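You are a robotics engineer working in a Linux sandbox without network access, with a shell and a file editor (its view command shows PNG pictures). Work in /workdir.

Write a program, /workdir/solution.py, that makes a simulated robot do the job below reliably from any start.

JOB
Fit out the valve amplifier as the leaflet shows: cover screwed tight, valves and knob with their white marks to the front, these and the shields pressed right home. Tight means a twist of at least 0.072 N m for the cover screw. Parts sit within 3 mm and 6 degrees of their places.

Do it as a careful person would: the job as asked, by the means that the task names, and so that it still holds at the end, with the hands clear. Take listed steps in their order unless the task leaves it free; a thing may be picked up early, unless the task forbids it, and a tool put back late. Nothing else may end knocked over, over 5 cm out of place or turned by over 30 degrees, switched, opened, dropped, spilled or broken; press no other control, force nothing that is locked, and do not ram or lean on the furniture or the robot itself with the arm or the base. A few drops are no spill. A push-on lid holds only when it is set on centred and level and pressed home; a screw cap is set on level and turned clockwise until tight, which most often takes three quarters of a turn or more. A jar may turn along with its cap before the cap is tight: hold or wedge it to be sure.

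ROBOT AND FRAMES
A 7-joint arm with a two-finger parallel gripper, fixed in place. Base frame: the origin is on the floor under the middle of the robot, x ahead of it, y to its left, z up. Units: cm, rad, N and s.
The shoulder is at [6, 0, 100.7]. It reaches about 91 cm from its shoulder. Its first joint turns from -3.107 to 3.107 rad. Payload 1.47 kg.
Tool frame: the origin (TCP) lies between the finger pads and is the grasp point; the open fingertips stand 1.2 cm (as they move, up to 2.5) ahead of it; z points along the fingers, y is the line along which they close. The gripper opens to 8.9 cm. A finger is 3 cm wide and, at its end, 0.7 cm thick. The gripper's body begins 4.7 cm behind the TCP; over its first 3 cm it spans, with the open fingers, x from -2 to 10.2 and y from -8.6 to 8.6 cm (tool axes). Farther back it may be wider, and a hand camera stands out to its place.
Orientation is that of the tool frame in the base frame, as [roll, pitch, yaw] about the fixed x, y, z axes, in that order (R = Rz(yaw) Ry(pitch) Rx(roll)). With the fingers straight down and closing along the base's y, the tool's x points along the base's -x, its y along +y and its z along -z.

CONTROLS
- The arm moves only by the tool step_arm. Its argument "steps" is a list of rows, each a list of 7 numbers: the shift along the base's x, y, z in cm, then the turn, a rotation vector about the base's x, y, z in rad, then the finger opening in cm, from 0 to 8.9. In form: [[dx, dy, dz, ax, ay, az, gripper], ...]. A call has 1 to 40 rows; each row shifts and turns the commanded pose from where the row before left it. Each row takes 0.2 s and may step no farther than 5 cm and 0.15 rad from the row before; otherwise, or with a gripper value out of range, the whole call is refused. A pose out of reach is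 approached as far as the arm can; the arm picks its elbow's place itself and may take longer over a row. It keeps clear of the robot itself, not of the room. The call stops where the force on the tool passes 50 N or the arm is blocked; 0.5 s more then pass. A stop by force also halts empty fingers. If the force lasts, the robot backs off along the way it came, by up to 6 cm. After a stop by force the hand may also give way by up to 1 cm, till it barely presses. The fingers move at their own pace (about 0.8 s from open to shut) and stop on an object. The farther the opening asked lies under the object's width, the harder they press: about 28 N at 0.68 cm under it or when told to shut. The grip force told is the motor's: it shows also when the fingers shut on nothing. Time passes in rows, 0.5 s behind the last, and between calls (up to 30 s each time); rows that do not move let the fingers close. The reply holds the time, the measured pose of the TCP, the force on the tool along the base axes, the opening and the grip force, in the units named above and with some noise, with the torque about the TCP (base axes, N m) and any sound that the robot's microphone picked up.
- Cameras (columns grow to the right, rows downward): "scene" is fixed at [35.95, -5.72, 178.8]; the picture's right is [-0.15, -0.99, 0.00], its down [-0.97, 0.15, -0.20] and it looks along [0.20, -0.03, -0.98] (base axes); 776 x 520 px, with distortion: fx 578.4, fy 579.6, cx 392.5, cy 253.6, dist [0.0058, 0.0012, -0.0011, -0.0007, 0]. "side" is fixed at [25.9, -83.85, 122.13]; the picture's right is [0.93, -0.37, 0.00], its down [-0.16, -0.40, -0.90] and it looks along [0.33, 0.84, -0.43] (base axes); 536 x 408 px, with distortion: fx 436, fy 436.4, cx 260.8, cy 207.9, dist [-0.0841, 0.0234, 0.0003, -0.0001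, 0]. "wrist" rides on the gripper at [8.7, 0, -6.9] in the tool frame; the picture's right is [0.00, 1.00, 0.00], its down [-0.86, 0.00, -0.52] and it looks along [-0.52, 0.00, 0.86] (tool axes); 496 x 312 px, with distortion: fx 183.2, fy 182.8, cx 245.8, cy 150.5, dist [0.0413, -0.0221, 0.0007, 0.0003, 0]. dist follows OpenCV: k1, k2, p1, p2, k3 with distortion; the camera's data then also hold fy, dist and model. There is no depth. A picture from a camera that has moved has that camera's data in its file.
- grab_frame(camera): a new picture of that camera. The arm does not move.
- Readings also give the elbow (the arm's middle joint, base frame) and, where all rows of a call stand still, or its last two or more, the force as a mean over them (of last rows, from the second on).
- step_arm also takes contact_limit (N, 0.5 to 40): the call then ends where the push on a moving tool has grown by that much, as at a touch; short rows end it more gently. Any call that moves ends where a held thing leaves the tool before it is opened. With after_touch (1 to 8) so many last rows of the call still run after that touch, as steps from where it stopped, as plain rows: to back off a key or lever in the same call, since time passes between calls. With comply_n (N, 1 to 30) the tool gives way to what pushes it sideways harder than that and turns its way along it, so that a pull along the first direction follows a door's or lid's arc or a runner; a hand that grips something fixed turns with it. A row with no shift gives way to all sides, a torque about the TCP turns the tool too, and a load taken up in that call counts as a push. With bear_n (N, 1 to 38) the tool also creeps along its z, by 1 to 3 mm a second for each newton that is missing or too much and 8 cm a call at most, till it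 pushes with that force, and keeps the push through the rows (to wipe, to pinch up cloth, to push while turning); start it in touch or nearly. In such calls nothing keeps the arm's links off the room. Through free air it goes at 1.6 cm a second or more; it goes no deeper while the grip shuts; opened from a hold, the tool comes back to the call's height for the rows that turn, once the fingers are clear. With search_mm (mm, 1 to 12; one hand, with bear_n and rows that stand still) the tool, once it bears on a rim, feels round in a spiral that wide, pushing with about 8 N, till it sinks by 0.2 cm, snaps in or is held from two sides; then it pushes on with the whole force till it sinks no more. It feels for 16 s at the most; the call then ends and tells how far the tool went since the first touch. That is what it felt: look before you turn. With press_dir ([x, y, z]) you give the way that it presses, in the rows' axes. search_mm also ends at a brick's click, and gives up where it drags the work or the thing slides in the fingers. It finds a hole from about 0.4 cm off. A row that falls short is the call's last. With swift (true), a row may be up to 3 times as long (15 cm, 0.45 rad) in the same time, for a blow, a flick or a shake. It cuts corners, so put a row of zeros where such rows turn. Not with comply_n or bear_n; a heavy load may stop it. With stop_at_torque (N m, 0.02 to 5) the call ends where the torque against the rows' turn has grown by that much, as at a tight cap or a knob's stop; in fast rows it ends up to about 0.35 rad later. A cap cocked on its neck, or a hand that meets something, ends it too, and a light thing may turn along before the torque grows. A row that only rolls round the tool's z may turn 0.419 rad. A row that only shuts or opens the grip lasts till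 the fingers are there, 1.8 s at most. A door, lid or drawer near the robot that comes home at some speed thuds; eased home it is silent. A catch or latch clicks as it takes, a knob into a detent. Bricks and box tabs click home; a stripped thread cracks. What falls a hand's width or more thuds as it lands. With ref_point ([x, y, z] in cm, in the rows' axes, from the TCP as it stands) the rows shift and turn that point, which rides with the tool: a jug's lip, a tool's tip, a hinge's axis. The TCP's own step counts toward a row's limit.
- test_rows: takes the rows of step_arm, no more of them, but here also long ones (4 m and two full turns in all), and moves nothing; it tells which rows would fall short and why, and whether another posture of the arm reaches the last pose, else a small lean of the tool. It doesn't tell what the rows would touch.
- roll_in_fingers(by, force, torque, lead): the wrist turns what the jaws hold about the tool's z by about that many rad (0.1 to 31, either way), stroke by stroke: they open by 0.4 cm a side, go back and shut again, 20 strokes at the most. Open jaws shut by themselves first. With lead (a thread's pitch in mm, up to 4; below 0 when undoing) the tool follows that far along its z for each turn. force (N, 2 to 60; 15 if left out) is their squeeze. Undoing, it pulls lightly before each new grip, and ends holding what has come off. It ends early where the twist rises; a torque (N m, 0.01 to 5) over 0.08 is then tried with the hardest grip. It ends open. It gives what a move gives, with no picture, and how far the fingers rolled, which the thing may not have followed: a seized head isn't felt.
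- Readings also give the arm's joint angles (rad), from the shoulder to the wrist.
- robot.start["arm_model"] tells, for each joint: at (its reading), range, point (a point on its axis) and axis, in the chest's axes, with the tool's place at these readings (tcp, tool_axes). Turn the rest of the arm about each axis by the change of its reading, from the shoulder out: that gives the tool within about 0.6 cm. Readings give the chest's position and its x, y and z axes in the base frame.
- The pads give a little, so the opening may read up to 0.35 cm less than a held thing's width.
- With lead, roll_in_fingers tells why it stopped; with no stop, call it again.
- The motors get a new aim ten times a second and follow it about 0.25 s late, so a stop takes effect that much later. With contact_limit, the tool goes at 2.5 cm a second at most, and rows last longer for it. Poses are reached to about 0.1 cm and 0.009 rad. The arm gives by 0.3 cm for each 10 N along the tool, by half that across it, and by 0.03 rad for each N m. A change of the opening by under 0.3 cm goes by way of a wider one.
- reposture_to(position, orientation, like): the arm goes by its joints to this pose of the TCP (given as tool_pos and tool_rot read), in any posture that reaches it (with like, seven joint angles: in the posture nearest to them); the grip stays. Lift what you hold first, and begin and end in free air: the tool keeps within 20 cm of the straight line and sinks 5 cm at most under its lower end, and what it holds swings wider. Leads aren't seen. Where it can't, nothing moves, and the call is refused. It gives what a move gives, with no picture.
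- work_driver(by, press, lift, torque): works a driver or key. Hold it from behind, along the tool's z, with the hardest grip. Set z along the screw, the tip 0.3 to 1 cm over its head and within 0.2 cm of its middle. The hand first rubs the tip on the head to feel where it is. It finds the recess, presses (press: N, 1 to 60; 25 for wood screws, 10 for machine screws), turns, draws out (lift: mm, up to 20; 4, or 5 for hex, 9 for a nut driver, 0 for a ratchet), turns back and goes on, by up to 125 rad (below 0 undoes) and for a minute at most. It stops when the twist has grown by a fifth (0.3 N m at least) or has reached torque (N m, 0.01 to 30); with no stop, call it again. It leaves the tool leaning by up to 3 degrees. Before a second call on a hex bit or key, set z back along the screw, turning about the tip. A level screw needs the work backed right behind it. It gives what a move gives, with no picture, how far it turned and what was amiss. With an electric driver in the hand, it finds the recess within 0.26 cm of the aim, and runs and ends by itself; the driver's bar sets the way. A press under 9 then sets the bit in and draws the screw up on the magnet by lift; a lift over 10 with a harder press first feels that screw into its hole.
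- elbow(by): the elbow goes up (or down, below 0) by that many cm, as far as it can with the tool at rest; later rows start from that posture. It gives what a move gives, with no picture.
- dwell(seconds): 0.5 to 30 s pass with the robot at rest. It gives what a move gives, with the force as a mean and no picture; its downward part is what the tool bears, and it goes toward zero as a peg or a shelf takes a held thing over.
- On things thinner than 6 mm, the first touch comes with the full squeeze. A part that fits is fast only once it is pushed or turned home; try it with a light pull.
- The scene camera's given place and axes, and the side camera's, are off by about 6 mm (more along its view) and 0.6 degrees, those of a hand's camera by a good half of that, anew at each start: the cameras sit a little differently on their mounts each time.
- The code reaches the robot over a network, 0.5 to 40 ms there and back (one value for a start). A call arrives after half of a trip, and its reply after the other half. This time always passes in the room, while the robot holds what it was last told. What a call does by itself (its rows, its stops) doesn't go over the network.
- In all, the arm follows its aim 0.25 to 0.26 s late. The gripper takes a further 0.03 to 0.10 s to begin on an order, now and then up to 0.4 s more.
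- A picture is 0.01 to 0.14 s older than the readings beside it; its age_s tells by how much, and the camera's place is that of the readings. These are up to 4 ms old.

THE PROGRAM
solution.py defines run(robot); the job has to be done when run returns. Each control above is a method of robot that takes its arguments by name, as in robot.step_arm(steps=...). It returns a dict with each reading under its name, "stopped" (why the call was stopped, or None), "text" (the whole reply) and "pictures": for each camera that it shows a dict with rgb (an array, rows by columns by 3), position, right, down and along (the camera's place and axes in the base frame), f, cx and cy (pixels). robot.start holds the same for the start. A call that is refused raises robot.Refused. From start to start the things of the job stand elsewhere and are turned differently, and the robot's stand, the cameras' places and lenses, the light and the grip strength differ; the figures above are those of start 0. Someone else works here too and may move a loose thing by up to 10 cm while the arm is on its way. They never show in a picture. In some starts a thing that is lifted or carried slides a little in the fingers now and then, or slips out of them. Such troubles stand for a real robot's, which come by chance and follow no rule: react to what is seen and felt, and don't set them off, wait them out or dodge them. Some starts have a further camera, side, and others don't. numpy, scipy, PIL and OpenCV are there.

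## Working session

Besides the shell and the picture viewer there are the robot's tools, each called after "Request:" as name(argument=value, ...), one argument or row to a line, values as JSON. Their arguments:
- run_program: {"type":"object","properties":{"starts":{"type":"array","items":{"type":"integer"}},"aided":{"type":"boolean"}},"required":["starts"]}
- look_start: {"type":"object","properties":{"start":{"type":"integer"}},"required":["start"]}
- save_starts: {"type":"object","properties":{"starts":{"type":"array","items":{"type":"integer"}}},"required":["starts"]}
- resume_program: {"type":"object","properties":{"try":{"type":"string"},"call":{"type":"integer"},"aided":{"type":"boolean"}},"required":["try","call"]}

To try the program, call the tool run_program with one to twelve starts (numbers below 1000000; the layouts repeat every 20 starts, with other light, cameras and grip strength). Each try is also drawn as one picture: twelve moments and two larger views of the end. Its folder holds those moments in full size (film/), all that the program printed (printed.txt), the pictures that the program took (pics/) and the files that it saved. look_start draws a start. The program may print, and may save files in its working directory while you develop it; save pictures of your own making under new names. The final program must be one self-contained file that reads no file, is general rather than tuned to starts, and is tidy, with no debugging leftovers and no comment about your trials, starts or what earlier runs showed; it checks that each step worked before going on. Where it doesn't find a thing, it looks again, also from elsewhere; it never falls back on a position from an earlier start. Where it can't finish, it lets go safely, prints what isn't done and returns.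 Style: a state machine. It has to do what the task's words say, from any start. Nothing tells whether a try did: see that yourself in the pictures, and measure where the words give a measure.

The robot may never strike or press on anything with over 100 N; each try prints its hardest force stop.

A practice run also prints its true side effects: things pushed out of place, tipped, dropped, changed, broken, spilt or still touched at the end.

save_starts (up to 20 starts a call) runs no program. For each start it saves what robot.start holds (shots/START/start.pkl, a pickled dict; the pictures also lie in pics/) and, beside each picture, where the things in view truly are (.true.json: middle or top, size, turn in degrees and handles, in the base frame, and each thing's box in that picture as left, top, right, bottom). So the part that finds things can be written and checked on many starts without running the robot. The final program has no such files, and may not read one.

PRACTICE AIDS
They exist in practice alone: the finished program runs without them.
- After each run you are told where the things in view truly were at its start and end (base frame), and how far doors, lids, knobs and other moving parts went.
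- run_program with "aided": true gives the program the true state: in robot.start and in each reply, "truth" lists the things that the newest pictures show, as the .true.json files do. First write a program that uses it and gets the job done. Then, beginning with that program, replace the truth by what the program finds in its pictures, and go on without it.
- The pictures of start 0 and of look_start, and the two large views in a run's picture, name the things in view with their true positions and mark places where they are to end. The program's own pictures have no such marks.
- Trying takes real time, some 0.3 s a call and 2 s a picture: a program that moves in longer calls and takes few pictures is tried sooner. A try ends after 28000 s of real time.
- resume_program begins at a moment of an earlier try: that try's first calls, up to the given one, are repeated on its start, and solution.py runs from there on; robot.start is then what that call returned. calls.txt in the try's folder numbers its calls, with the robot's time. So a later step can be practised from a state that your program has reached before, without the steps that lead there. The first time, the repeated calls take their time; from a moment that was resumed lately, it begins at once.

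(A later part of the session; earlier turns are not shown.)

```bash
cd /workdir; wc -l src/*; cat src/f_job*
```

```text
   330 src/a_head.py
   518 src/b_plan.py
   250 src/c_see.py
   412 src/d_fit.py
   277 src/e_arm.py
   718 src/f_job.py
  2505 total


# ---------------------------------------------------------------------------------------------------- the job

# Spots that the hand's camera searches: how far beyond the chassis and how far to its left.
SWEEP_SPOTS = ((10, 28), (10, -28), (-6, 30), (-6, -30), (22, -8), (22, 12), (10, 48), (10, -48))
KNOB_TOLERANCE = math.radians(3.5)
FIT_ERRORS = (ValueError, IndexError, ArithmeticError, cv2.error)       # what a fit may raise on a poor picture


class Odds:
    """How likely a hole is at each level offset from its site. Tries that miss it narrow that down."""
    SPOTS = np.stack(np.meshgrid(*[np.arange(-55, 56) * 0.02] * 2), -1)

    def __init__(self, yaw, spread, catch, middle=(0.0, 0.0)):
        """The spread is along the pads and across them; a try that is within catch of the hole finds it."""
        self.catch = catch
        self.odds = (4.0 + (((self.SPOTS - middle) @ rot_z(yaw)[:2, :2] / spread) ** 2).sum(2)) ** -3

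    def best(self):
        return self.SPOTS.reshape(-1, 2)[np.argmax(cv2.GaussianBlur(self.odds, (0, 0), 0.5 * self.catch / 0.02))]

    def missed(self, spot, by=0.0, by_less_than=math.inf):
        away = np.linalg.norm(self.SPOTS - spot, axis=2)
        self.odds[(away < max(by, self.catch)) | (away > by_less_than)] *= 0.15


class State(Enum):
    SURVEY = auto()
    CALIBRATE = auto()
    SWEEP = auto()
    NEXT = auto()
    LOCATE = auto()
    APPROACH = auto()
    GRASP = auto()
    CARRY = auto()
    SET_DOWN = auto()
    FEEL_IN = auto()
    DRIVE = auto()
    PRESS_IN = auto()
    RELEASE = auto()
    PRESS_TOP = auto()
    CHECK = auto()
    TURN_KNOB = auto()
    PUT_BACK = auto()
    SEEK = auto()
    INSPECT = auto()
    DRAG = auto()
    TUMBLE = auto()
    RECOVER = auto()
    GIVE_UP = auto()
    FINISH = auto()
    DONE = auto()


class Job:
    """The state machine. Each state is a method that does its step, checks it and names the next state."""
    TRIES = 10

    def __init__(self, robot):
        self.robot, self.world, self.arm = robot, World(), Arm(robot)
        self.kin = Kinematics(robot.start)
        self.planner, self.eyes = Planner(self.kin, self.world), Eyes(robot, self.arm, self.world)
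        self.steps, self.undone = list(STEPS), []
        self.surveys, self.troubles, self.shifts, self.calibrated = 0, 0, 0, False
        self.scene = None       # the newest picture of the fixed camera
        self.picture = None     # the newest picture of the part over its place
        self.part = None        # the part in work, as it last stood
        self.astray = False     # whether it stands badly at its place and is to be taken again
        self.lost = None        # where it was last known to be, while it is lost
        self.spots = []         # where it is to be looked for, and how far round each spot
        self.cramped = False    # whether the hand has had no room at it where it lies
        self.slide = None       # how it is to be dragged from there
        self.hold = None        # how it is to sit, or sits, in the fingers
        self.holding = False
        self.bias = None        # a hold as the camera showed it, and as it was
        self.yaw = 0.0          # the part's yaw at its place

    @property
    def action(self):
        return self.steps[0][0]

    @property
    def place(self):
        return self.steps[0][1]

    @property
    def site(self):
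        return self.part.foot if self.action == 'put back' else self.world.site(self.place)

    def run(self, state=State.SURVEY):
        while state is not State.DONE:
            self.planner.whim = 0.7 * self.troubles
            try:
                state = getattr(self, state.name.lower())()
            except (Trouble, self.robot.Refused, *FIT_ERRORS) as trouble:
                print(f'{state.name.lower()}: {trouble}')
                self.troubles += 1
                last_resort = {State.GIVE_UP: State.FINISH, State.FINISH: State.DONE}
                state = last_resort.get(state, State.RECOVER if self.troubles < self.TRIES else State.GIVE_UP)
        if self.undone:
            print('Not done: ' + ', '.join(f'{action} the {place.name}' for action, place in self.undone))
        else:
            print('The amplifier is fitted out.')

    # ------------------------------------------------------------------------------------------------ moves

    def go(self, pose):
        """Go to a pose by a path that keeps clear."""
        spheres = hand_spheres(max(self.arm.gap, self.arm.opening))
        if self.holding:
            spheres = np.r_[spheres, self.hold.spheres()]
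        path = self.planner.route(self.arm.pose, self.arm.joints[6], pose, spheres, self.hold.kind if self.holding else None)
        if path is None:
            raise NoWay('there is no clear way')
        arrived = self.arm.follow(path)
        row = int(np.argmin(np.linalg.norm(path[:, :3] - self.arm.position, axis=1)))
        if self.holding:        # a slip is felt some rows late
            self.check_grip(path[max(row - 4, 0), :3])
        if not arrived:
            reason = self.arm.reply['stopped'] or 'out of reach'
            self.arm.line(path[max(row - 2, 0)], pace=1.0, touch=15.0)
            raise Trouble(f'the arm was stopped on its way: {reason}')

    def go_to_see(self, spot, height, side=None, slant=0.4):
        """Bring the hand's camera over a spot; tells whether that could be done."""
        try:
            self.go(self.planner.view(spot, self.arm.pose, height, side, slant))
        except NoWay:
            return False
        return True

    def rise_to(self, z):
        """Go straight up till the TCP is at least that high."""
        self.arm.line(shifted(self.arm.pose, UP * max(z - self.arm.position[2], 0.3)), pace=1.5)

    def park(self, choice=0):
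        """Draw the arm back to where it hides least of the work from the fixed camera, or to the next best place."""
        data, here = self.robot.start['pictures']['scene'], self.kin.polar(self.arm.pose, self.arm.joints[6])
        eye, along = np.array(data['position']), np.array(data['along'])
        middle = eye + along * (BENCH_Z - eye[2]) / along[2] if self.world.chassis is None else self.world.chassis.foot
        azimuth = self.kin.azimuth(middle)
        sights = unit(middle + np.outer(np.arange(-40, 41, 10), rot_z(azimuth)[:, 1]) - eye)

        def in_the_way(polar):
            wrist = self.kin.from_polar(polar)[:3] + UP * 25.0
            return (np.maximum(16.0 - np.linalg.norm(np.cross(wrist - eye, sights), axis=1), 0).sum()
                    + abs(polar[0] - here[0]))

        parks = sorted((np.array([azimuth + side, 30.0, BENCH_Z + 31.0, np.clip(here[3], -1.7, 1.7), 0.0])
                        for side in (-0.9, 0.0, 0.9)), key=in_the_way)
        park = parks[choice % len(parks)]
        if self.calibrated:
            self.go(self.kin.from_polar(park))
        elif not self.arm.follow(self.planner.between([here, park])):
            raise Trouble('the arm cannot draw back')
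        self.raise_elbow()

    def raise_elbow(self):
        """In free air, bring an elbow that has drifted aside back to where the planner takes it to be."""
        joints = self.kin.solve(self.arm.pose[None])[0][0]
        if 0.15 < np.abs(joints - self.arm.joints)[3:].max() < 1.5 and abs(joints[6]) < MAX_ROLL + 0.2:
            self.arm.reposture(joints)

    def check_grip(self, last_seen=None):
        if abs(self.arm.gap - self.hold.width + 0.1) > 0.35:
            if self.holding:
                self.lost = self.arm.position if last_seen is None else last_seen
            self.holding = False
            raise Trouble(f'the {self.hold.kind} is not in the fingers')

    def foot_height(self):
        """Height of the held part's foot over its site."""
        return self.arm.at(self.hold.foot)[2] - self.site[2]

    def foot_offset(self):
        """How far the held part's foot is off its site, along x and y."""
        return (self.arm.at(self.hold.foot) - self.site)[:2]

    def over(self, height, offset=(0.0, 0.0), twist=0.0):
        """The hand pose that has the held part's foot that high over its site."""
        return self.hold.pose(self.site + np.r_[offset, height], self.yaw + twist)

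    def poise(self, offset):
        """Bring the held part down its site's axis, to just over where it meets; tells whether it touched nothing."""
        arm, place = self.arm, self.place
        high = place.clear > place.meet + 0.5 and self.foot_height() > place.clear - 1.0
        if self.foot_height() < place.meet + 0.2:
            arm.line(shifted(arm.pose, UP * (place.meet + 0.4 - self.foot_height())), pace=0.3, touch=12.0)
        for gate in [place.clear + 0.5] * bool(high) + [place.meet + 0.4]:
            if not arm.line(self.over(gate, offset), pace=0.4, touch=3.0):
                return False
            arm.align(self.over(gate, offset), self.hold.foot, 0.06)
        return True

    def lower(self, offset=(0.0, 0.0)):
        """Lower the held part until it touches."""
        if self.poise(offset):
            self.arm.line(self.over(self.place.home - 0.6, offset), pace=0.12, touch=3.0)

    def push(self, offset, limits):
        """Press in small steps until the part snaps home or resists, then ease off. The limits hold outside and inside.

        Till it touches, the part is kept on its aim; from then on the hand goes where the seat leads it.
        Tells whether it bore on anything."""
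        arm, place, touched = self.arm, self.place, False
        for _ in range(60):
            depth = place.meet - self.foot_height()
            if arm.snapped or self.foot_height() < place.home - 0.5 or arm.load > np.interp(depth, (0.1, 0.5), limits):
                break
            touched = touched or arm.load > 1.5 or depth > 0.3
            down = DOWN * (0.12 if arm.load < 4.0 else 0.08)
            if touched:
                arm.give_way(down, self.hold.foot if self.holding else None)
            else:
                arm.nudge(down + 0.6 * np.r_[offset - self.foot_offset(), 0.0])
        load = arm.load
        arm.nudge(UP * GIVE * max(load - 1.0, 0.0))
        return load > 1.5

    def gauge(self):
        """Touch the cover beside its hole with the held screw, to learn how far that stands out of the fingers."""
        arm, place = self.arm, self.place
        beside = rot_z(self.world.chassis.yaw)[:2, 0] * 0.9
        arm.line(self.over(place.meet + 0.9, beside), touch=3.0)
        touched = not arm.line(self.over(place.meet - 0.7, beside), pace=0.1, touch=2.5)
        if not touched:     # it sits otherwise than was thought, and is to be laid down and taken anew
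            self.hold = Hold.pinch('upturned screw', 0.0, math.pi)
            raise Trouble(f'the {place.name} does not touch the cover')
        self.hold = replace(self.hold, foot=self.hold.foot + arm.axes.T @ DOWN * (self.foot_height() - place.meet))
        arm.line(self.over(place.clear + 0.5, beside))

    def run_down(self, weight):
        """Load the screwdriver and let it run while it sinks; tells whether the screw has got tight."""
        arm, spot, stalls, sunk = self.arm, self.foot_offset(), 0, math.inf
        for _ in range(8):
            if arm.load - weight < 4.5:
                arm.nudge(np.r_[0.7 * (spot - self.foot_offset()), -0.08])      # under load the arm creeps sideways
        while sunk > 0.08 or stalls == 1:
            before = self.foot_height()
            stalls = stalls + 1 if arm.run_screwdriver() else 0
            self.check_grip()
            sunk = before - self.foot_height()
            if stalls > 1 or (stalls and self.foot_height() < self.place.home + 0.15):
                return True
        return False

    def look_holding(self):
        """Measure how the part sits in the fingers; returns the picture, less what the part hides."""
        picture = self.eyes.hand()
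        seen = self.eyes.held(picture, self.hold)
        if seen is not None:
            seen = seen.moved(*self.bias)
            if seen.kind != 'tool' or math.dist(seen.foot, self.hold.foot) > 0.25:      # its far tip is measured roughly
                self.hold = seen
        self.eyes.mask(picture, self.hold.spheres())
        return picture

    def follow_chassis(self, seen, doubt):
        """Take over a new measure of the chassis if it differs by more than its doubt; tells whether it did."""
        place = self.place
        moved = math.dist(seen.point(place.u, place.v, DECK), self.world.site(place)) > doubt
        if moved or abs(wrap(seen.yaw - self.world.chassis.yaw)) > 0.1 * doubt:
            self.world.chassis = seen
        return seen is self.world.chassis

    def step_done(self):
        self.steps.pop(0)
        self.troubles, self.shifts = 0, 0
        return State.NEXT

    def take_again(self, part, reason):
        """The part stands badly at its place, and counts as a loose one again."""
        self.world.fitted.remove(self.place)
        self.world.loose.append(part)
        self.part, self.astray = part, True
        raise Trouble(reason)

    # ----------------------------------------------------------------------------------------------- states

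    def survey(self):
        """Find the chassis and the loose things with the fixed camera."""
        self.park(self.surveys)
        self.surveys += 1
        self.scene = self.eyes.fixed()
        if self.calibrated:
            chassis = self.eyes.refind_chassis(self.scene)
            if chassis is not None:
                self.follow_chassis(chassis, 1.0)
        else:
            chassis = find_chassis(self.scene, self.scene.on_level(self.scene.centre, self.world.bench), 55.0)
            if chassis is None:
                raise Trouble('the chassis is not in sight')
            self.world.chassis = chassis
        self.eyes.take_stock(self.scene, self.world.chassis.foot, 55.0)
        return State.SWEEP if self.calibrated else State.CALIBRATE

    def calibrate(self):
        """Measure the chassis and the hand camera's mount from three views, then correct the fixed camera."""
        sign, pictures = math.copysign(1.0, -self.arm.joints[6]), []
        for yaw, tilt in ((1.7 * sign, -0.1), (0.0, 0.35), (-1.7 * sign, 0.2)):
            target = self.world.chassis.point(-1.5, 0.0, DECK)
            self.go(self.planner.view(target, self.arm.pose, 21.0, yaws=[yaw], tilts=[tilt]))
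            pictures.append(self.eyes.hand())
        fits = [fit for picture in pictures if (fit := find_chassis(picture, self.world.chassis.foot, 14.0)) is not None]
        if not fits:
            raise Trouble('the chassis is not where it was seen')
        chassis = max(fits, key=lambda fit: fit.score)
        chassis.foot = np.mean([fit.foot for fit in fits if math.dist(fit.foot, chassis.foot) < 3.0], axis=0)
        self.eyes.mount, self.world.chassis, miss = calibrate(pictures, chassis, self.eyes.mount)
< truncated lines 319-449 >
..., self.place
        cover = fit_thing(self.picture, self.world.at_home(PLACES[0]), 0.6, 0.1)
        hole = self.world.hole_offset(cover, place) * (cover.score > 0.5)       # the fingers may hide the cover
        spread = (0.16, 0.11)       # the screw leans most easily along the pads
        in_cover = Odds(arm.pose[3], spread, 0.13, hole * max(1 - 0.06 / max(np.linalg.norm(hole), 1e-6), 0))
        in_post = Odds(arm.pose[3], spread, 0.08)
        if self.troubles:
            self.gauge()
        arm.line(self.over(place.clear + 0.5, in_cover.best()), touch=3.0)
        for _ in range(20):
            if self.foot_height() > POST + 0.1:
                arm.align(self.over(place.meet + 0.25, in_cover.best()), self.hold.foot, 0.05)
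                arm.line(self.over(place.home - 0.2, in_cover.best()), pace=0.1, touch=2.5)
            else:
                arm.bear(2.5, rows=7, slide=in_post.best() - self.foot_offset())
            if self.foot_height() < POST - 0.15:
                break
            (in_cover if self.foot_height() > POST + 0.1 else in_post).missed(self.foot_offset())
        if self.foot_height() > place.home + 0.15:
            arm.bear(3.0, rows=10)
        self.check_grip()
        if not -0.5 < self.foot_height() - place.home < 0.4 or np.linalg.norm(self.foot_offset()) > 0.4:
            raise Trouble(f'the {place.name} does not drop into its post')
        return State.RELEASE

    def drive(self):
        """Feel for the screw's recess with the bit, and run the screw down until the twist has reached its mark."""
        arm, place = self.arm, self.place
        arm.nudge(np.zeros(3))
        odds, weight = Odds(arm.pose[3], (0.25, 0.14), 0.17), arm.load
        for _ in range(10):
            self.lower(odds.best())
            spot, on_head = self.foot_offset(), self.foot_height() > place.home + 0.15
            tight = self.run_down(weight)
            arm.line(shifted(arm.pose, UP * (place.clear + 0.6 - self.foot_height())), pace=0.3)
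            if tight:
                return self.step_done()
            odds.missed(spot, *((0.0, 0.65) if on_head else (0.4,)))
            self.look_holding()
        raise Trouble(f'the {place.name} does not get tight')

    def press_in(self):
        """Set the part on its socket or shaft and press until it snaps home, or at least stands well in."""
        odds, yaw, keyed = Odds(self.arm.pose[3], (0.12, 0.08), 0.15), self.yaw, self.place.kind in VALVES
        for twist in (0.0, 0.09, -0.09, 0.0, 0.0, 0.0, 0.16, -0.16):
            self.yaw = yaw + twist * keyed
            spot = odds.best() if self.yaw == yaw else np.zeros(2)
            self.poise(spot)
            borne = self.push(spot, (9.0, 16.0) if keyed else (7.0, 11.0))
            self.check_grip()
            if self.yaw == yaw:
                odds.missed(self.foot_offset())
            if not self.arm.snapped:
                self.look_holding()
            if self.arm.snapped or (borne and self.foot_height() < self.place.meet - 0.6):
                return State.RELEASE
        raise Trouble(f'the {self.place.name} does not go in')

    def let_go(self, part):
        self.arm.fingers(self.hold.opening)
        self.holding = False
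        self.rise_to(part.foot[2] + KINDS[part.kind].height + 5.0)

    def release(self):
        self.world.fitted.append(self.place)
        self.let_go(self.world.at_home(self.place))
        return State.CHECK if self.arm.snapped or self.place.kind in ('cover', 'screw') else State.PRESS_TOP

    def press_top(self):
        """Press on a part that is in but not home with the shut fingertips."""
        grip, self.hold = self.hold, self.planner.choose_press(self.hold, self.place, self.yaw)
        self.arm.fingers(0.0)
        self.arm.line(self.over(self.place.meet + 0.8))
        self.lower()
        self.push(np.zeros(2), (14.0, 28.0))
        part = Thing(grip.kind, self.site + UP * self.foot_height(), self.yaw)
        self.rise_to(self.arm.position[2] + 4.0)
        self.hold = grip
        if not self.arm.snapped:
            self.take_again(part, f'the {self.place.name} does not snap home')
        return State.CHECK

    def check(self):
        """Look at the part in its place. A valve or shield that has snapped in is home, and can only face the right way."""
        place, home = self.place, self.world.at_home(self.place)
        if place.kind in VALVES or place.kind == 'shield':
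            return self.step_done()
        seen, whole = self.eyes.part(self.eyes.hand(), home, 0.5)
        if not whole:
            self.go(self.planner.view(home.foot, self.arm.pose, 20.0, side=self.troubles * 2.0))
            seen, whole = self.eyes.part(self.eyes.hand(), home, 0.5)
        if not whole:
            if self.troubles % 3 == 2:
                self.world.fitted.remove(place)
                self.lost = home.foot
            raise Trouble(f'the {place.name} does not show at its place')
        if place.kind == 'cover' and max(np.linalg.norm(self.world.hole_offset(seen, head)) for head in HEADS) > 0.22:
            self.take_again(replace(seen, yaw=self.yaw + wrap(seen.yaw - home.yaw)), 'the cover is off its posts')
        if place.kind == 'knob' and abs(wrap(seen.yaw - home.yaw)) > KNOB_TOLERANCE:
            self.part = replace(home, yaw=seen.yaw)
            return State.TURN_KNOB
        return self.step_done()

    def turn_knob(self):
        """Take the knob again and turn its mark to the front."""
        arm, knob = self.arm, self.part
        error = wrap(knob.yaw - self.yaw)
        arm.opening = self.hold.opening
        self.go(self.over(self.place.clear + 2.0))
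        if arm.line(self.over(self.place.home + 0.15), touch=4.0):
            arm.align(self.over(self.place.home + 0.15), self.hold.foot, 0.06)
            arm.fingers(self.hold.width - 1.0)
            arm.line(self.over(self.place.home + 0.15, twist=-error))
        self.let_go(knob)
        self.troubles += 1
        return State.CHECK if self.troubles < self.TRIES else State.GIVE_UP

    def put_back(self):
        """Stand the held part where it came from; if that is a holder, look first whether it has been moved."""
        arm, world, place = self.arm, self.world, self.place
        self.yaw = self.part.yaw
        if self.part.hole is not None and self.troubles % 4 < 3:
            kind, number = self.part.hole
            former, = world.of_kind(kind)
            short = self.hold.hidden_ahead(15.0) + 3.0 * (self.troubles % 4)
            self.go(self.over(15.0, -short * rot_z(self.yaw - self.hold.spin)[:2, 0]))
            found = self.eyes.take_stock(self.look_holding(), former.foot, 14.0, [kind])
            if not found:
                raise Trouble(f'the {kind} is not in sight')
            foot = found[0].point(*HOLES[kind][number][1:])
            if math.dist(foot, self.part.foot) > 0.5:
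                self.part = replace(self.part, foot=foot, yaw=self.part.yaw + wrap(found[0].yaw - former.yaw))
                self.yaw = self.part.yaw
        self.go(self.over(place.clear + 1.5))
        odds = Odds(arm.pose[3], (0.4, 0.25), 0.45)
        for _ in range(5):
            self.lower(odds.best())
            odds.missed(self.foot_offset())
            if self.part.hole is not None and self.foot_height() > 0.6:
                arm.feel_round()
            self.check_grip()
            if abs(self.foot_height()) < 0.6:
                self.let_go(self.part)
                world.restore(self.part)
                return self.step_done()
        raise Trouble(f'the {place.name} does not go back')

    def seek(self):
        """List where a lost part may be: where the fixed camera shows something new, and ever wider round its fall."""
        world, kind = self.world, self.place.kind
        near = next((thing.foot for thing in world.of_kind(kind)), self.site) if self.lost is None else self.lost
        world.loose = [thing for thing in world.loose
                       if thing.kind not in WAYS[kind] or (thing.score and not thing.is_like(self.part))]
        self.park(self.troubles // 3)
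        self.scene = self.eyes.fixed()
        self.eyes.take_stock(self.scene, near, 25.0, [other for other in ('shield', 'block', 'knob') if other != kind])
        reach = float(np.clip(1.5 * KINDS[kind].width, 2.5, 7.0))
        spots = self.eyes.novelties(self.scene, kind, near, 2 + (kind == 'screw') + self.troubles // 2)
        self.spots = [(spot, reach) for spot in spots if world.away(spot) < 12.0]
        turns = np.array([0, 2 * self.troubles - 3, 2 * self.troubles - 2] if self.troubles > 1 else [0])
        spiral = world.ground(np.array([near + rot_z(2.4 * turn)[:, 0] * 2 * reach * math.sqrt(turn) for turn in turns]))
        self.spots.insert(1, (spiral[0], 2 * reach))
        self.spots += [(spot, 2 * reach) for spot in spiral[1:] if world.away(spot) < 4.0]
        return State.INSPECT

    def inspect(self):
        """Look at the next of those spots from all sides. If the part is there, choose a hold for the way that it lies."""
        world, kind = self.world, self.place.kind
        spot, reach = self.spots.pop(0)
        self.arm.opening = 8.9
        self.raise_elbow()
        height, count = (10.0, 6) if kind == 'screw' else (17.0 + max(KINDS[way].height for way in WAYS[kind]), 4)
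        sides = self.kin.azimuth(spot) + np.linspace(2.3, -2.3, count) * math.copysign(1.0, -self.arm.joints[6])
        pictures = [self.eyes.hand() for side in sides + 0.3 * (self.troubles % 3 - 1)
                    if self.go_to_see(spot, height, side, 0.7)]
        guesses = [thing for thing in world.seats(kind) if math.dist(thing.foot[:2], spot[:2]) < reach + 2.0]
        part = Hunt(pictures, world).find(kind, spot, reach, guesses) if len(pictures) > 1 else Thing(kind, spot)
        if part.score < Hunt.PROOF[kind]:
            if self.spots:
                return State.INSPECT
            raise Trouble(f'the lost {kind} is not found')
        if math.dist(part.foot[:2], spot[:2]) > 5.0:
            self.spots.insert(0, (part.foot, 3.5))
            return State.INSPECT
        marks = [mark for picture in pictures
                 if (mark := self.eyes.mark(picture, part.kind, part.foot, np.eye(3))) is not None]
        part.yaw = min(marks, key=lambda mark: np.abs(wrap(np.array(marks) - mark)).sum(), default=part.yaw)
        cost, self.hold, self.part = self.planner.choose_take(part, self.place)
        self.lost = part.foot
        drag = self.planner.choose_drag(self.part, self.place) if cost > MAKESHIFT or self.cramped else None
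        world.loose.append(self.part)
        if drag:
            self.hold, self.slide = drag
            return State.DRAG
        if self.hold is None:
            raise Trouble(f'the hand has no room at the {part.kind}')
        self.arm.opening = self.hold.opening
        self.go(self.planner.hover(self.hold.pose(self.part.foot, self.part.yaw), self.part))
        self.raise_elbow()
        return State.GRASP

    def drag(self):
        """Press the shut fingertips on a part that the hand cannot take, and draw it to where there is more room."""
        arm, part, self.cramped = self.arm, self.part, False
        pose = self.hold.pose(part.foot, part.yaw)
        arm.opening = 0.0
        self.go(shifted(pose, UP * 5.0))
        self.raise_elbow()
        arm.line(shifted(pose, DOWN * 0.8), pace=0.3, touch=3.0)
        if arm.position[2] > pose[2] + 0.8:
            raise Trouble(f'the hand touched something on its way to the {part.kind}')
        arm.bear(8.0, rows=20, slide=(self.slide + 0.6 * unit(self.slide))[:2])      # the part lags behind
        return self.look_again(part.foot + self.slide)

    def look_again(self, spot):
        """Rise from a fallen part that has been moved to a spot, and inspect it there."""
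        self.rise_to(self.world.bench + 17.0)
        self.world.loose = [thing for thing in self.world.loose if thing is not self.part]
        self.lost, self.spots, self.shifts = spot, [(spot, 3.5)], self.shifts + 1
        if self.shifts % 4 == 0:
            raise Trouble(f'the {self.place.name} does not stand up')
        return State.INSPECT

    def tumble(self):
        """Set a fallen part down on free ground, a quarter turn nearer to upright."""
        _, spot, rest = self.planner.choose_rest(self.hold, self.arm.position)
        if spot is None:
            raise Trouble(f'there is no room to set the {self.hold.kind} down')
        self.go(shifted(rest, UP * 2.5))
        self.raise_elbow()
        self.arm.line(shifted(rest, DOWN * 1.5), pace=0.2, touch=3.0)
        self.check_grip()
        if self.arm.position[2] > rest[2] + 1.5:
            raise Trouble(f'something is in the way of the {self.hold.kind}')
        self.let_go(self.part)
        return self.look_again(spot)

    def recover(self):
        """Get clear, look at the chassis or the whole bench anew, and take up the step again."""
        arm = self.arm
        if self.holding:
            self.check_grip()
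            free = not arm.snapped and arm.line(
                shifted(arm.pose, UP * max(self.place.clear + 2.0 - self.foot_height(), 0.3)), pace=0.3, touch=20.0)
            if not free and self.action == 'fit' and np.linalg.norm(self.foot_offset()) < 0.6:
                return State.RELEASE
            self.rise_to(arm.position[2] + self.world.bench + 18.0 - arm.at(self.hold.foot)[2])
            chassis = self.eyes.refind_chassis(self.look_holding())
            if chassis is not None:
                self.follow_chassis(chassis, 0.45)
            return State.NEXT
        arm.fingers(max(arm.opening, arm.gap + 1.4))
        if self.part is not None and math.dist(arm.position[:2], self.part.foot[:2]) < 4.0:
            arm.line(max(arm.pose, self.planner.hover(arm.pose, self.part), key=lambda pose: pose[2]))
        self.rise_to(self.world.bench + 20.0)
        return State.NEXT if self.calibrated and (self.troubles % 2 or self.lost is not None) else State.SURVEY

    def give_up(self):
        """Leave the rest undone. What is held goes back where it stood or, failing that, is set down where it is."""
        self.undone += [step for step in self.steps if step not in self.undone]
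        if self.holding and self.action != 'put back':
            self.steps, self.troubles = [('put back', way_back(self.place.name, self.hold.kind))], 0
            return State.RECOVER
        if self.holding:
            self.arm.line(shifted(self.arm.pose, UP * (self.world.bench - 0.5 - self.arm.at(self.hold.foot)[2])), touch=3.0)
            self.arm.fingers(self.hold.opening)
            self.holding = False
        return State.FINISH

    def finish(self):
        """Leave the hand open and clear of the work."""
        self.rise_to(self.world.bench + 26.0)
        self.park()
        return State.DONE


def run(robot):
    Job(robot).run()
```

```bash
cd /workdir; sed -n 316,452p src/f_job.py
```

```text
        return State.SWEEP

    def sweep(self):
        """Search round the chassis with the hand's camera for what is still missing."""
        world = self.world
        needed = {HOLDER.get(place.kind, place.kind) for _, place in self.steps}
        outward = rot_z(self.kin.azimuth(world.chassis.foot))
        small = [thing.foot for thing in world.loose if thing.kind in ('cover', 'shield', 'block', 'knob')]
        middle = np.mean(small or [world.chassis.foot], axis=0)
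        spots = [world.chassis.foot + outward @ (*spot, 0.0) for spot in SWEEP_SPOTS]
        for spot in sorted(spots, key=lambda spot: math.dist(spot, middle)):
            if not any(map(world.lacks, needed)):
                break
            self.rise_to(world.bench + 29.0)
            if self.go_to_see(spot, 42.0):
                self.eyes.take_stock(self.eyes.hand(), spot, 24.0)
        return State.NEXT

    def next(self):
        if not self.steps:
            return State.FINISH
        if self.holding:
            return State.PUT_BACK if self.action == 'put back' else State.TUMBLE if self.hold.kind in FALLEN else State.CARRY
        if self.action == 'put back':
            self.undone.append(self.steps[0])
            return self.step_done()
        if self.place in self.world.fitted:
            return State.CHECK
        if self.lost is not None and self.place.kind in WAYS:
            return State.SEEK
        return State.APPROACH if self.astray else State.LOCATE

    def locate(self):
        """Look at where a part of the kind should stand, from several sides if need be, and choose the part and its hold."""
        kind = self.place.kind
        height, slant = (22.0, 0.7) if kind in VALVES else (42.0, 0.4) if kind == 'tool' else (27.0, 0.4)
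        self.arm.opening = 8.9
        self.raise_elbow()
        for aim in sorted(self.world.of_kind(kind), key=lambda thing: math.dist(thing.foot, self.arm.position)):
            front = aim.yaw if kind in VALVES else self.kin.azimuth(aim.foot) + math.pi
            for side in (front if kind in (*VALVES, 'tool') else None, front + 0.8, front - 0.8, front + 1.7, front - 1.7):
                if not self.go_to_see(aim.foot, height, side, slant):
                    continue
                picture = self.eyes.hand()
                fresh = self.eyes.take_stock(picture, aim.foot, 17.0)
                offers = [thing for holder in fresh for thing in [holder, *self.world.contents(holder)]
                          if thing.kind == kind]
                if kind == 'tool' and not offers:       # from close by it may hide its stand
                    offers = [aim]
                seen = [self.eyes.part(picture, offer, 0.9 if kind == 'tool' else 0.35) for offer in offers]
                parts = [part for part, whole in seen if whole]
                options = [(*self.planner.choose_hold(part, self.place), part) for part in parts]
                if options:
                    _, self.hold, self.part = min(options, key=cheapest)
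                    if self.hold is None:
                        raise Trouble(f'the hand has no room at the {kind}')
                    return State.APPROACH
        self.world.doubt(HOLDER.get(kind, kind))
        if kind in WAYS and self.troubles > 1:      # it may have been knocked over
            return State.SEEK
        raise Trouble(f'no {kind} is found')

    def approach(self):
        """Hover at the part and measure it from close by."""
        self.arm.opening = self.hold.opening
        self.go(self.planner.hover(self.hold.pose(self.part.foot, self.part.yaw), self.part))
        seen, _ = self.eyes.part(self.eyes.hand(), self.part, 0.6)
        if seen is None or math.dist(seen.foot, self.part.foot) > 0.5 or abs(wrap(seen.yaw - self.part.yaw)) > 0.3:
            raise Trouble(f'the {self.part.kind} no longer stands as it did')
        self.part = seen
        return State.GRASP

    def grasp(self):
        """Go in, shut the fingers and draw the part out."""
        arm, part = self.arm, self.part
        grasp = self.hold.pose(part.foot, part.yaw)
        arm.line(self.planner.hover(grasp, part))
        arrived = arm.line(grasp, touch=4.0)
        self.cramped = not arrived and arm.position[2] - grasp[2] > self.hold.spare_depth()
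        if self.cramped:
            raise Trouble(f'the hand touched something on its way to the {part.kind}')
        if arrived:
            arm.align(grasp, np.array([0.0, 0.0, 1.5]), 0.08)
        arm.fingers(self.hold.width - 1.0)
        self.check_grip()
        self.hold = replace(self.hold, foot=arm.axes.T @ (part.foot - arm.position) * [1, 0, 1])
        seen = self.eyes.held(self.eyes.hand(), self.hold)
        if seen is not None and abs((seen.top() - self.hold.top()) @ tool_axes(0.0, self.hold.lean)[0]) > 0.8:
            raise Trouble(f'the {part.kind} has been moved')
        # Little of the knob or the screwdriver shows in the fingers, so only changes from this view will count.
        self.bias = (seen if seen and part.kind in ('knob', 'tool') else self.hold, self.hold)
        self.holding, self.astray, self.lost, arm.snapped = True, False, None, False
        self.world.take(part)
        free = arm.line(shifted(grasp, UP * self.world.pull_out(part)), pace=0.6, touch=20.0)
        self.check_grip()
        if not free:
            raise Trouble(f'the {part.kind} does not come free')
        self.hold = self.hold.righted()
        return State.NEXT

    def carry(self):
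        """Bring the part over its place, and look at how it sits in the fingers and where the chassis is."""
        self.yaw, _ = self.planner.choose_yaw(self.hold, self.place)
        for _ in range(3):
            self.go(self.over(self.place.clear + 2.0))
            former = self.hold
            self.picture = self.look_holding()
            chassis = self.eyes.fit_chassis(self.picture, self.world.chassis)
            moved = chassis.score > CHASSIS_FIT and self.follow_chassis(chassis, 0.45)
            if not moved and math.dist(former.foot, self.hold.foot) < 0.4 and abs(former.spin - self.hold.spin) < 0.07:
                break
        return {'cover': State.SET_DOWN, 'screw': State.FEEL_IN, 'tool': State.DRIVE}.get(self.place.kind, State.PRESS_IN)

    def set_down(self):
        """Lower the cover to the deck, and centre it on its posts from just above."""
        self.lower()
        rest = self.foot_height()
        if abs(rest) > 0.4:
            raise Trouble('the cover does not come down on the deck')
        self.arm.align(self.over(rest + 0.1), self.hold.foot, 0.025)
        self.check_grip()
        return State.RELEASE

    def feel_in(self):
        """Peck with the screw until it is in the cover's hole, then slide it over the post until it drops in."""
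        arm, place = self.arm, self.place
        cover = fit_thing(self.picture, self.world.at_home(PLACES[0]), 0.6, 0.1)
        hole = self.world.hole_offset(cover, place) * (cover.score > 0.5)       # the fingers may hide the cover
        spread = (0.16, 0.11)       # the screw leans most easily along the pads
        in_cover = Odds(arm.pose[3], spread, 0.13, hole * max(1 - 0.06 / max(np.linalg.norm(hole), 1e-6), 0))
        in_post = Odds(arm.pose[3], spread, 0.08)
        if self.troubles:
            self.gauge()
        arm.line(self.over(place.clear + 0.5, in_cover.best()), touch=3.0)
        for _ in range(20):
            if self.foot_height() > POST + 0.1:
                arm.align(self.over(place.meet + 0.25, in_cover.best()), self.hold.foot, 0.05)
```

```bash
cd /workdir; cat src/a_head.py
```

```text
"""Fit out the valve amplifier: cover, two screws, knob, rectifier, driver valves, shields, power valves.

Units are cm, rad and N, in the robot's base frame. A hand pose is (x, y, z, yaw, tilt): the hand's camera
stands out toward yaw, and a positive tilt swings the fingers toward the camera's side. The chassis frame
has u toward its back and v toward its left; its front is -u.
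"""
import itertools
import math
from dataclasses import dataclass, replace
from enum import Enum, auto

import cv2
import numpy as np
from scipy.optimize import least_squares
from scipy.spatial.transform import Rotation

# ---------------------------------------------------------------------------------------------------- the kit

BENCH_Z = 73.0          # nominal height of the bench; the chassis fit measures it
DECK = 5.8              # top of the chassis over the bench
POST = 5.0              # top of the cover's posts over the deck
PIN = 1.5               # length of a valve's pins
HEAD = 1.72             # from a screw's tip to the middle of its head
SCREW_TWIST = 0.1       # N m at which the screwdriver is stopped, well over the 0.072 that counts as tight
GIVE = 0.03             # cm that the arm gives for each N along the tool
CAMERA_IN_TOOL = np.array([8.673, -0.008, -6.957])
DOWN = np.array([0.0, 0.0, -1.0])
UP = -DOWN


@dataclass(frozen=True)
class Kind:
    """Shape of a thing: an upright box with rounded corners, which is a cylinder when half is (0, 0)."""
    half: tuple
    radius: float
    height: float
    grip_at: float = 0.0    # height of the TCP over the thing's foot while it is held

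    @property
    def width(self):
        return 2 * (self.half[1] + self.radius)


KINDS = {
    'chassis': Kind((10.0, 15.0), 0.0, DECK),
    'rack': Kind((10.5, 6.0), 0.0, 2.6),
    'block': Kind((3.6, 1.8), 0.0, 2.4),
    'stand': Kind((5.25, 3.5), 0.2, 7.0),
    'other stand': Kind((5.25, 3.5), 0.2, 7.0),
    'tool': Kind((1.7, 1.7), 0.4, 22.0, 18.4),      # the blue electric screwdriver that the leaflet shows
    'other tool': Kind((1.7, 1.7), 0.6, 22.0),      # the yellow one of the kit next door
    'cover': Kind((5.0, 2.8), 0.0, 5.2, 4.2),
    'screw': Kind((0.0, 0.0), 0.45, 2.0, 4.0),
    'knob': Kind((0.0, 0.0), 1.4, 1.8, 2.85),
    'rectifier': Kind((0.0, 0.0), 1.8, 10.9, 8.2),
    'driver': Kind((0.0, 0.0), 1.5, 9.0, 6.6),
    'shield': Kind((0.0, 0.0), 2.1, 8.1, 7.0),
    'power': Kind((0.0, 0.0), 2.3, 12.7, 9.2),
    # Parts that have fallen over count as kinds of their own; grip_at is the highest level that the pads can pinch.
    'lying screw': Kind((1.0, 0.45), 0.0, 0.64, 0.45),
    'upturned screw': Kind((0.0, 0.0), 0.45, 2.0, 0.45),
    'lying knob': Kind((0.9, 1.4), 0.0, 2.7, 1.35),
    'upturned knob': Kind((0.0, 0.0), 1.4, 1.8, 1.8),
    'lying shield': Kind((4.05, 2.1), 0.0, 4.2, 2.1),
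    'upturned shield': Kind((0.0, 0.0), 2.1, 8.1, 8.1),
    'cover on end': Kind((2.6, 2.8), 0.0, 10.0, 10.0),
    'cover on its side': Kind((5.0, 2.6), 0.0, 5.6, 5.6),
    'upturned cover': Kind((5.0, 2.8), 0.0, 5.2, 5.2),
}
# Which part that is, its turns about x and y in degrees, and at how many yaws a turn about y brings it nearer upright.
FALLEN = {'lying screw': ('screw', 0, -81, 1), 'upturned screw': ('screw', 0, 180, 18),
          'lying knob': ('knob', 0, -88, 1), 'upturned knob': ('knob', 0, 180, 18),
          'lying shield': ('shield', 0, -90, 1), 'upturned shield': ('shield', 0, 180, 18),
          'cover on end': ('cover', 0, -90, 1), 'cover on its side': ('cover', 90, 0, 2),
          'upturned cover': ('cover', 0, 180, 2)}
WAYS = {part: [part] + [kind for kind in FALLEN if FALLEN[kind][0] == part] for part in ('cover', 'screw', 'knob', 'shield')}
VALVES = ('rectifier', 'driver', 'power')
MARKED = VALVES + ('knob',)
# What a holder is stocked with: kind, u, v and height of its foot in the holder's frame.
HOLES = {'rack': (('rectifier', 4.0, -3.6, 1.1), ('driver', -4.0, -3.6, 1.1), ('driver', -8.0, 3.6, 1.1),
                  ('power', 0.0, 3.6, 1.1), ('power', 8.0, 3.6, 1.1)),
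         'block': (('screw', -1.8, 0.0, 1.6), ('screw', 1.8, 0.0, 1.6)),
         'stand': (('tool', 0.0, 0.0, 0.6),), 'other stand': (('other tool', 0.0, 0.0, 0.6),)}
HOLDER = {kind: holder for holder, holes in HOLES.items() for kind, *_ in holes}
SUNK = {kind: KINDS[holder].height - foot for holder, holes in HOLES.items() for kind, _, _, foot in holes}
# What stands on the bare chassis: u, v, half sizes, radius, height over the deck.
FIXTURES = ((6.6, 11.8, 3.0, 3.0, 0.0, 5.2), (6.6, -11.8, 3.0, 3.0, 0.0, 5.2), (6.6, 0.0, 2.4, 4.5, 0.0, POST),
            (-6.0, 6.8, 0.0, 0.0, 1.9, 1.3), (-6.0, -6.8, 0.0, 0.0, 1.9, 1.3), (-6.6, 0.0, 0.0, 0.0, 0.3, 1.5))
OPEN_DECK = ((-1.0, 1.5), (-0.5, 6.0), (-1.5, 11.0), (-6.0, 12.0))      # u and v of level spots on it, to both sides


@dataclass(frozen=True)
class Place:
    """Where a part belongs. Heights are those of the part's foot over the deck."""
    name: str
    kind: str
    u: float
    v: float
    home: float             # when it is fitted
    meet: float             # where it first meets its counterpart
    clear: float            # where it passes over all that stands at the place

    @property
    def turn(self):
        """Yaw of the fitted part in the chassis frame; None where any will do."""
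        return math.pi if self.kind in MARKED else math.pi / 2 if self.kind == 'cover' else None


PLACES = (
    Place('cover', 'cover', 6.6, 0.0, 0.0, 0.0, POST),
    Place('right screw', 'screw', 6.6, -3.9, 4.1, 5.2, 5.2),
    Place('left screw', 'screw', 6.6, 3.9, 4.1, 5.2, 5.2),
    Place('knob', 'knob', -6.6, 0.0, 0.2, 1.5, 1.5),
    Place('rectifier', 'rectifier', -0.2, 0.0, -PIN, 0.0, 0.0),
    Place('right driver valve', 'driver', -6.0, -6.8, -PIN, 0.0, 1.3),
    Place('left driver valve', 'driver', -6.0, 6.8, -PIN, 0.0, 1.3),
    Place('right shield', 'shield', -6.0, -6.8, 0.0, 1.3, 7.6),
    Place('left shield', 'shield', -6.0, 6.8, 0.0, 1.3, 7.6),
    Place('right power valve', 'power', -0.4, -11.8, -PIN, 0.0, 0.0),
    Place('left power valve', 'power', -0.4, 11.8, -PIN, 0.0, 0.0),
)
# Where the screwdriver's tip works.
HEADS = tuple(replace(place, kind='tool', home=5.42, meet=5.92, clear=6.1) for place in PLACES if place.kind == 'screw')


def way_back(name, kind):
    """The place of a part that goes back to where it stood; heights count from its foot there."""
    return Place(name, kind, 0.0, 0.0, 0.0, SUNK.get(kind, 0.0), SUNK.get(kind, 0.0))


STEPS = (*(('fit', place) for place in PLACES[:3]), *(('tighten', head) for head in HEADS),
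         ('put back', way_back('screwdriver', 'tool')), *(('fit', place) for place in PLACES[3:]))


@dataclass(eq=False)
class Thing:
    """A thing on the bench. The yaw of a knob or a valve is the direction of its white mark."""
    kind: str
    foot: np.ndarray
    yaw: float = 0.0
    score: float = 0.0
    hole: tuple = None      # the holder's kind and the hole's number, for what stands in a holder

    def is_like(self, other):
        return other is not None and self.kind == other.kind and math.dist(self.foot, other.foot) < 1.7

    def point(self, u, v, w=0.0):
        return self.foot + rot_z(self.yaw) @ [u, v, w]

    def prism(self):
        shape = KINDS[self.kind]
        return *self.foot[:2], self.yaw, *shape.half, shape.radius, self.foot[2] + shape.height


class Trouble(Exception):
    """A step did not work; the state machine decides what follows."""


class NoWay(Trouble):
    """A move cannot be planned, and was not begun."""


# --------------------------------------------------------------------------------------------------- geometry

def wrap(angle):
    return (angle + math.pi) % (2 * math.pi) - math.pi


def unit(v):
    return v / np.maximum(np.linalg.norm(v, axis=-1, keepdims=True), 1e-9)


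def rot_z(angle):
    c, s = math.cos(angle), math.sin(angle)
    return np.array([[c, -s, 0.0], [s, c, 0.0], [0.0, 0.0, 1.0]])


def tool_axes(yaw, tilt):
    """Rotation matrices of the tool for one or many yaws and tilts."""
    yaw, tilt = np.broadcast_arrays(np.asarray(yaw, float), np.asarray(tilt, float))
    cy, sy, ct, st = np.cos(yaw), np.sin(yaw), np.cos(tilt), np.sin(tilt)
    return np.stack([np.stack([cy * ct, sy, cy * st], -1), np.stack([sy * ct, -cy, sy * st], -1),
                     np.stack([st, 0 * st, -ct], -1)], -2)


def own_frame(kind):
    """The part that a kind is a way of lying of, with its foot and axes in that kind's frame."""
    part, *turn, _ = FALLEN.get(kind, (kind, 0, 0, 1))
    axes = Rotation.from_euler('xy', turn, degrees=True).as_matrix()
    return part, (UP * KINDS[kind].height - axes[:, 2] * KINDS[part].height) / 2, axes


def shifted(pose, shift):
    return np.r_[pose[:3] + shift, pose[3:]]


def tip_length(opening):
    """How far the fingertips stand ahead of the TCP."""
    return float(np.interp(opening, [0.0, 3.0, 4.2, 5.6, 7.2, 8.9], [2.5, 2.5, 2.4, 2.2, 1.85, 1.25]))


@dataclass
class Hold:
    """How a part sits in the fingers."""
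    kind: str
    foot: np.ndarray        # the part's foot in the tool frame
    lean: float             # the tool's tilt at which the part is upright
    spin: float             # the part's yaw less the tool's
    snug: bool = False      # whether the fingers open only just wide enough

    @classmethod
    def planned(cls, kind, lean, spin, aside=0.0, higher=0.0):
        """The hold that keeps the fingertips' lower corner off whatever the part stands on."""
        shape, inward = KINDS[kind], tool_axes(0.0, lean).T
        if kind == 'screw':
            return cls(kind, np.array([-0.7 * np.sign(lean), 0.0, 2.5]) + inward @ DOWN * 1.5, lean, spin)
        if kind == 'knob':
            rise = 0.35 + higher + abs(math.sin(lean)) * (1.5 + aside * np.sign(lean))
            return cls(kind, np.array([aside, 0.0, 2.5]) + inward @ DOWN * rise, lean, spin)
        return cls(kind, inward @ [aside, 0.0, -shape.grip_at - higher], lean, spin)

    @classmethod
    def pinch(cls, kind, lean, spin, aside=0.0, snug=False):
        """A hold on a fallen part, aside of its middle by a share of what can be.

        One that tumbles the part takes an upper corner, so as to clear the ground before and after."""
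        shape, hold = KINDS[kind], cls(kind, np.zeros(3), lean, spin, snug)
        sine, cosine, depth = abs(math.sin(lean)), math.cos(lean), 1.5 if snug and not hold.tumbles else 3.0
        lowest = 1.0 if snug and kind == 'lying shield' else 0.3
        tips = (rot_z(-spin)[:, 0] * aside * (shape.half[0] + 0.3)
                + UP * max(shape.grip_at - depth * cosine, lowest + 1.5 * sine))
        if kind in WAYS['screw']:       # by its head, which is at the pads' back edge, or moved forward by that share
            head = (shape.half[0] - HEAD) * math.cos(spin) ** 2 if kind == 'lying screw' else 0.0
            tips = rot_z(-spin)[:, 0] * (0.9 - 1.8 * aside) + (head, 0.0, 0.1)
        elif hold.tumbles:
            tips[0] = min(3.0 * sine - shape.half[0], shape.half[0] + shape.radius - 0.3 - 1.5 * cosine)
        return replace(hold, foot=(0.0, 0.0, tip_length(hold.width)) - hold.axes() @ tips)

    @classmethod
    def press(cls, kind, lean, spin):
        """The shut fingertips, or their lower corner, on the middle of a part's top."""
        corner = np.array([-1.2 * np.clip(lean / 0.1, -1, 1), 0.0, 2.5])
        return cls(kind, corner + tool_axes(0.0, lean).T @ DOWN * KINDS[kind].height, lean, spin)

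    @property
    def by_ends(self):
        """Whether the pads are on the ends of a fallen part instead of on its sides."""
        return self.kind in FALLEN and KINDS[self.kind].half[0] > 0 and abs(math.sin(self.spin)) > 0.7

    @property
    def width(self):
        """How far apart the pads are on the part."""
        return 2 * KINDS[self.kind].half[0] if self.by_ends else KINDS[self.kind].width

    @property
    def opening(self):
        """How far the fingers open to take the part and to let it go."""
        slack = 0.7 if self.snug else 1.8 if self.kind in WAYS['cover'] else 2.4 if self.kind == 'tool' else 1.4
        return min(self.width + slack, 8.9)

    @property
    def tumbles(self):
        """Whether the hand leans enough to give a fallen part a quarter turn."""
        return abs(self.lean) > 0.45

    def tumbled(self):
        """This hold as it is when a fallen part is set down on its end, or else just as it lay."""
        shape = KINDS[self.kind]
        if self.kind == 'upturned screw':       # only tilted so far that it falls over, with the fingertips on the ground
            return replace(self, foot=np.array([-1.5, 0.0, 2.5]), lean=math.radians(55))
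        end = self.foot + self.axes() @ (shape.half[0] + shape.radius, 0.0, shape.height / 2)
        return replace(self, foot=end, lean=self.lean - math.copysign(math.pi / 2, self.lean)) if self.tumbles else self

    def righted(self):
        """A lying screw whose shank points away from the camera gets upright as the hand tilts; this hold as one on that."""
        if self.kind != 'lying screw' or self.spin != math.pi:
            return self
        part, foot, axes = own_frame(self.kind)
        return Hold(part, self.foot + self.axes() @ foot, math.acos(axes[2, 2]), 0.0)

    def pose(self, foot, yaw):
        """The hand pose that has the part upright, with this foot and yaw."""
        turn = yaw - self.spin
        return np.r_[foot - tool_axes(turn, self.lean) @ self.foot, turn, self.lean]

    def moved(self, before, after):
        """This hold, shifted and tilted as the one before is into the one after."""
        return replace(self, foot=self.foot + after.foot - before.foot, lean=self.lean + after.lean - before.lean)

    def top(self):
        """The middle of the part's top in the tool frame."""
        return self.foot + self.axes()[:, 2] * KINDS[self.kind].height

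    def bite(self):
        """How much of the part's height lies between the pads."""
        return KINDS[self.kind].height - (self.foot[2] - 2.5) / math.cos(self.lean)

    def spare_depth(self):
        """How far short of this hold the fingers may stop and still get a grip on a fallen part."""
        lowest = (self.axes().T @ ((0.0, 0.0, tip_length(self.width)) - self.foot))[2] - 1.5 * abs(math.sin(self.lean))
        bite = 0.1 if self.kind in WAYS['screw'] else 0.5 if 'lying' in self.kind else 1.5
        return KINDS[self.kind].grip_at - lowest - bite if self.kind in FALLEN else -math.inf

    def axes(self):
        """The part's axes in the tool frame."""
        return tool_axes(0.0, self.lean).T @ rot_z(self.spin)

    def hidden_ahead(self, height):
        """How far ahead of the part a holder must stand, that far below it, to show past the part's top."""
        shape = KINDS[self.kind]
        ahead, _, below = tool_axes(0.0, self.lean) @ (self.top() - CAMERA_IN_TOOL) * (1, 1, -1)
        return max(12.0 + (ahead + shape.width / 2) / max(below, 1.0) * (shape.height + height - 7.0), 9.0)

    def spheres(self):
        shape = KINDS[self.kind]
        if self.kind == 'cover':
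            own = [(x, y, 1.4, 1.8) for x in (-3.7, -1.2, 1.2, 3.7) for y in (-1.5, 1.5)]
        elif self.kind in FALLEN:
            half = np.r_[np.add(shape.half, shape.radius), shape.height / 2]
            r = half.min()
            own = [(x, y, z + half[2], 1.25 * r)
                   for x, y, z in itertools.product(*(np.linspace(r - h, h - r, 3) for h in half))]
        elif self.kind == 'tool':
            own = ([(0.0, 0.0, z, 0.5) for z in (0.5, 2.0, 4.0, 6.0)]
                   + [(0.0, 0.0, z, 2.6) for z in (10.0, 13.0, 16.0, 19.0, 20.5)])
        else:
            r = min(shape.radius, 1.2)
            own = [(0.0, 0.0, r, r)] + [(0.0, 0.0, z, shape.radius) for z in np.arange(3.0, shape.height - 1, 2.0)]
        own = np.array(own)
        return np.c_[own[:, :3] @ self.axes().T + self.foot, own[:, 3]]
```

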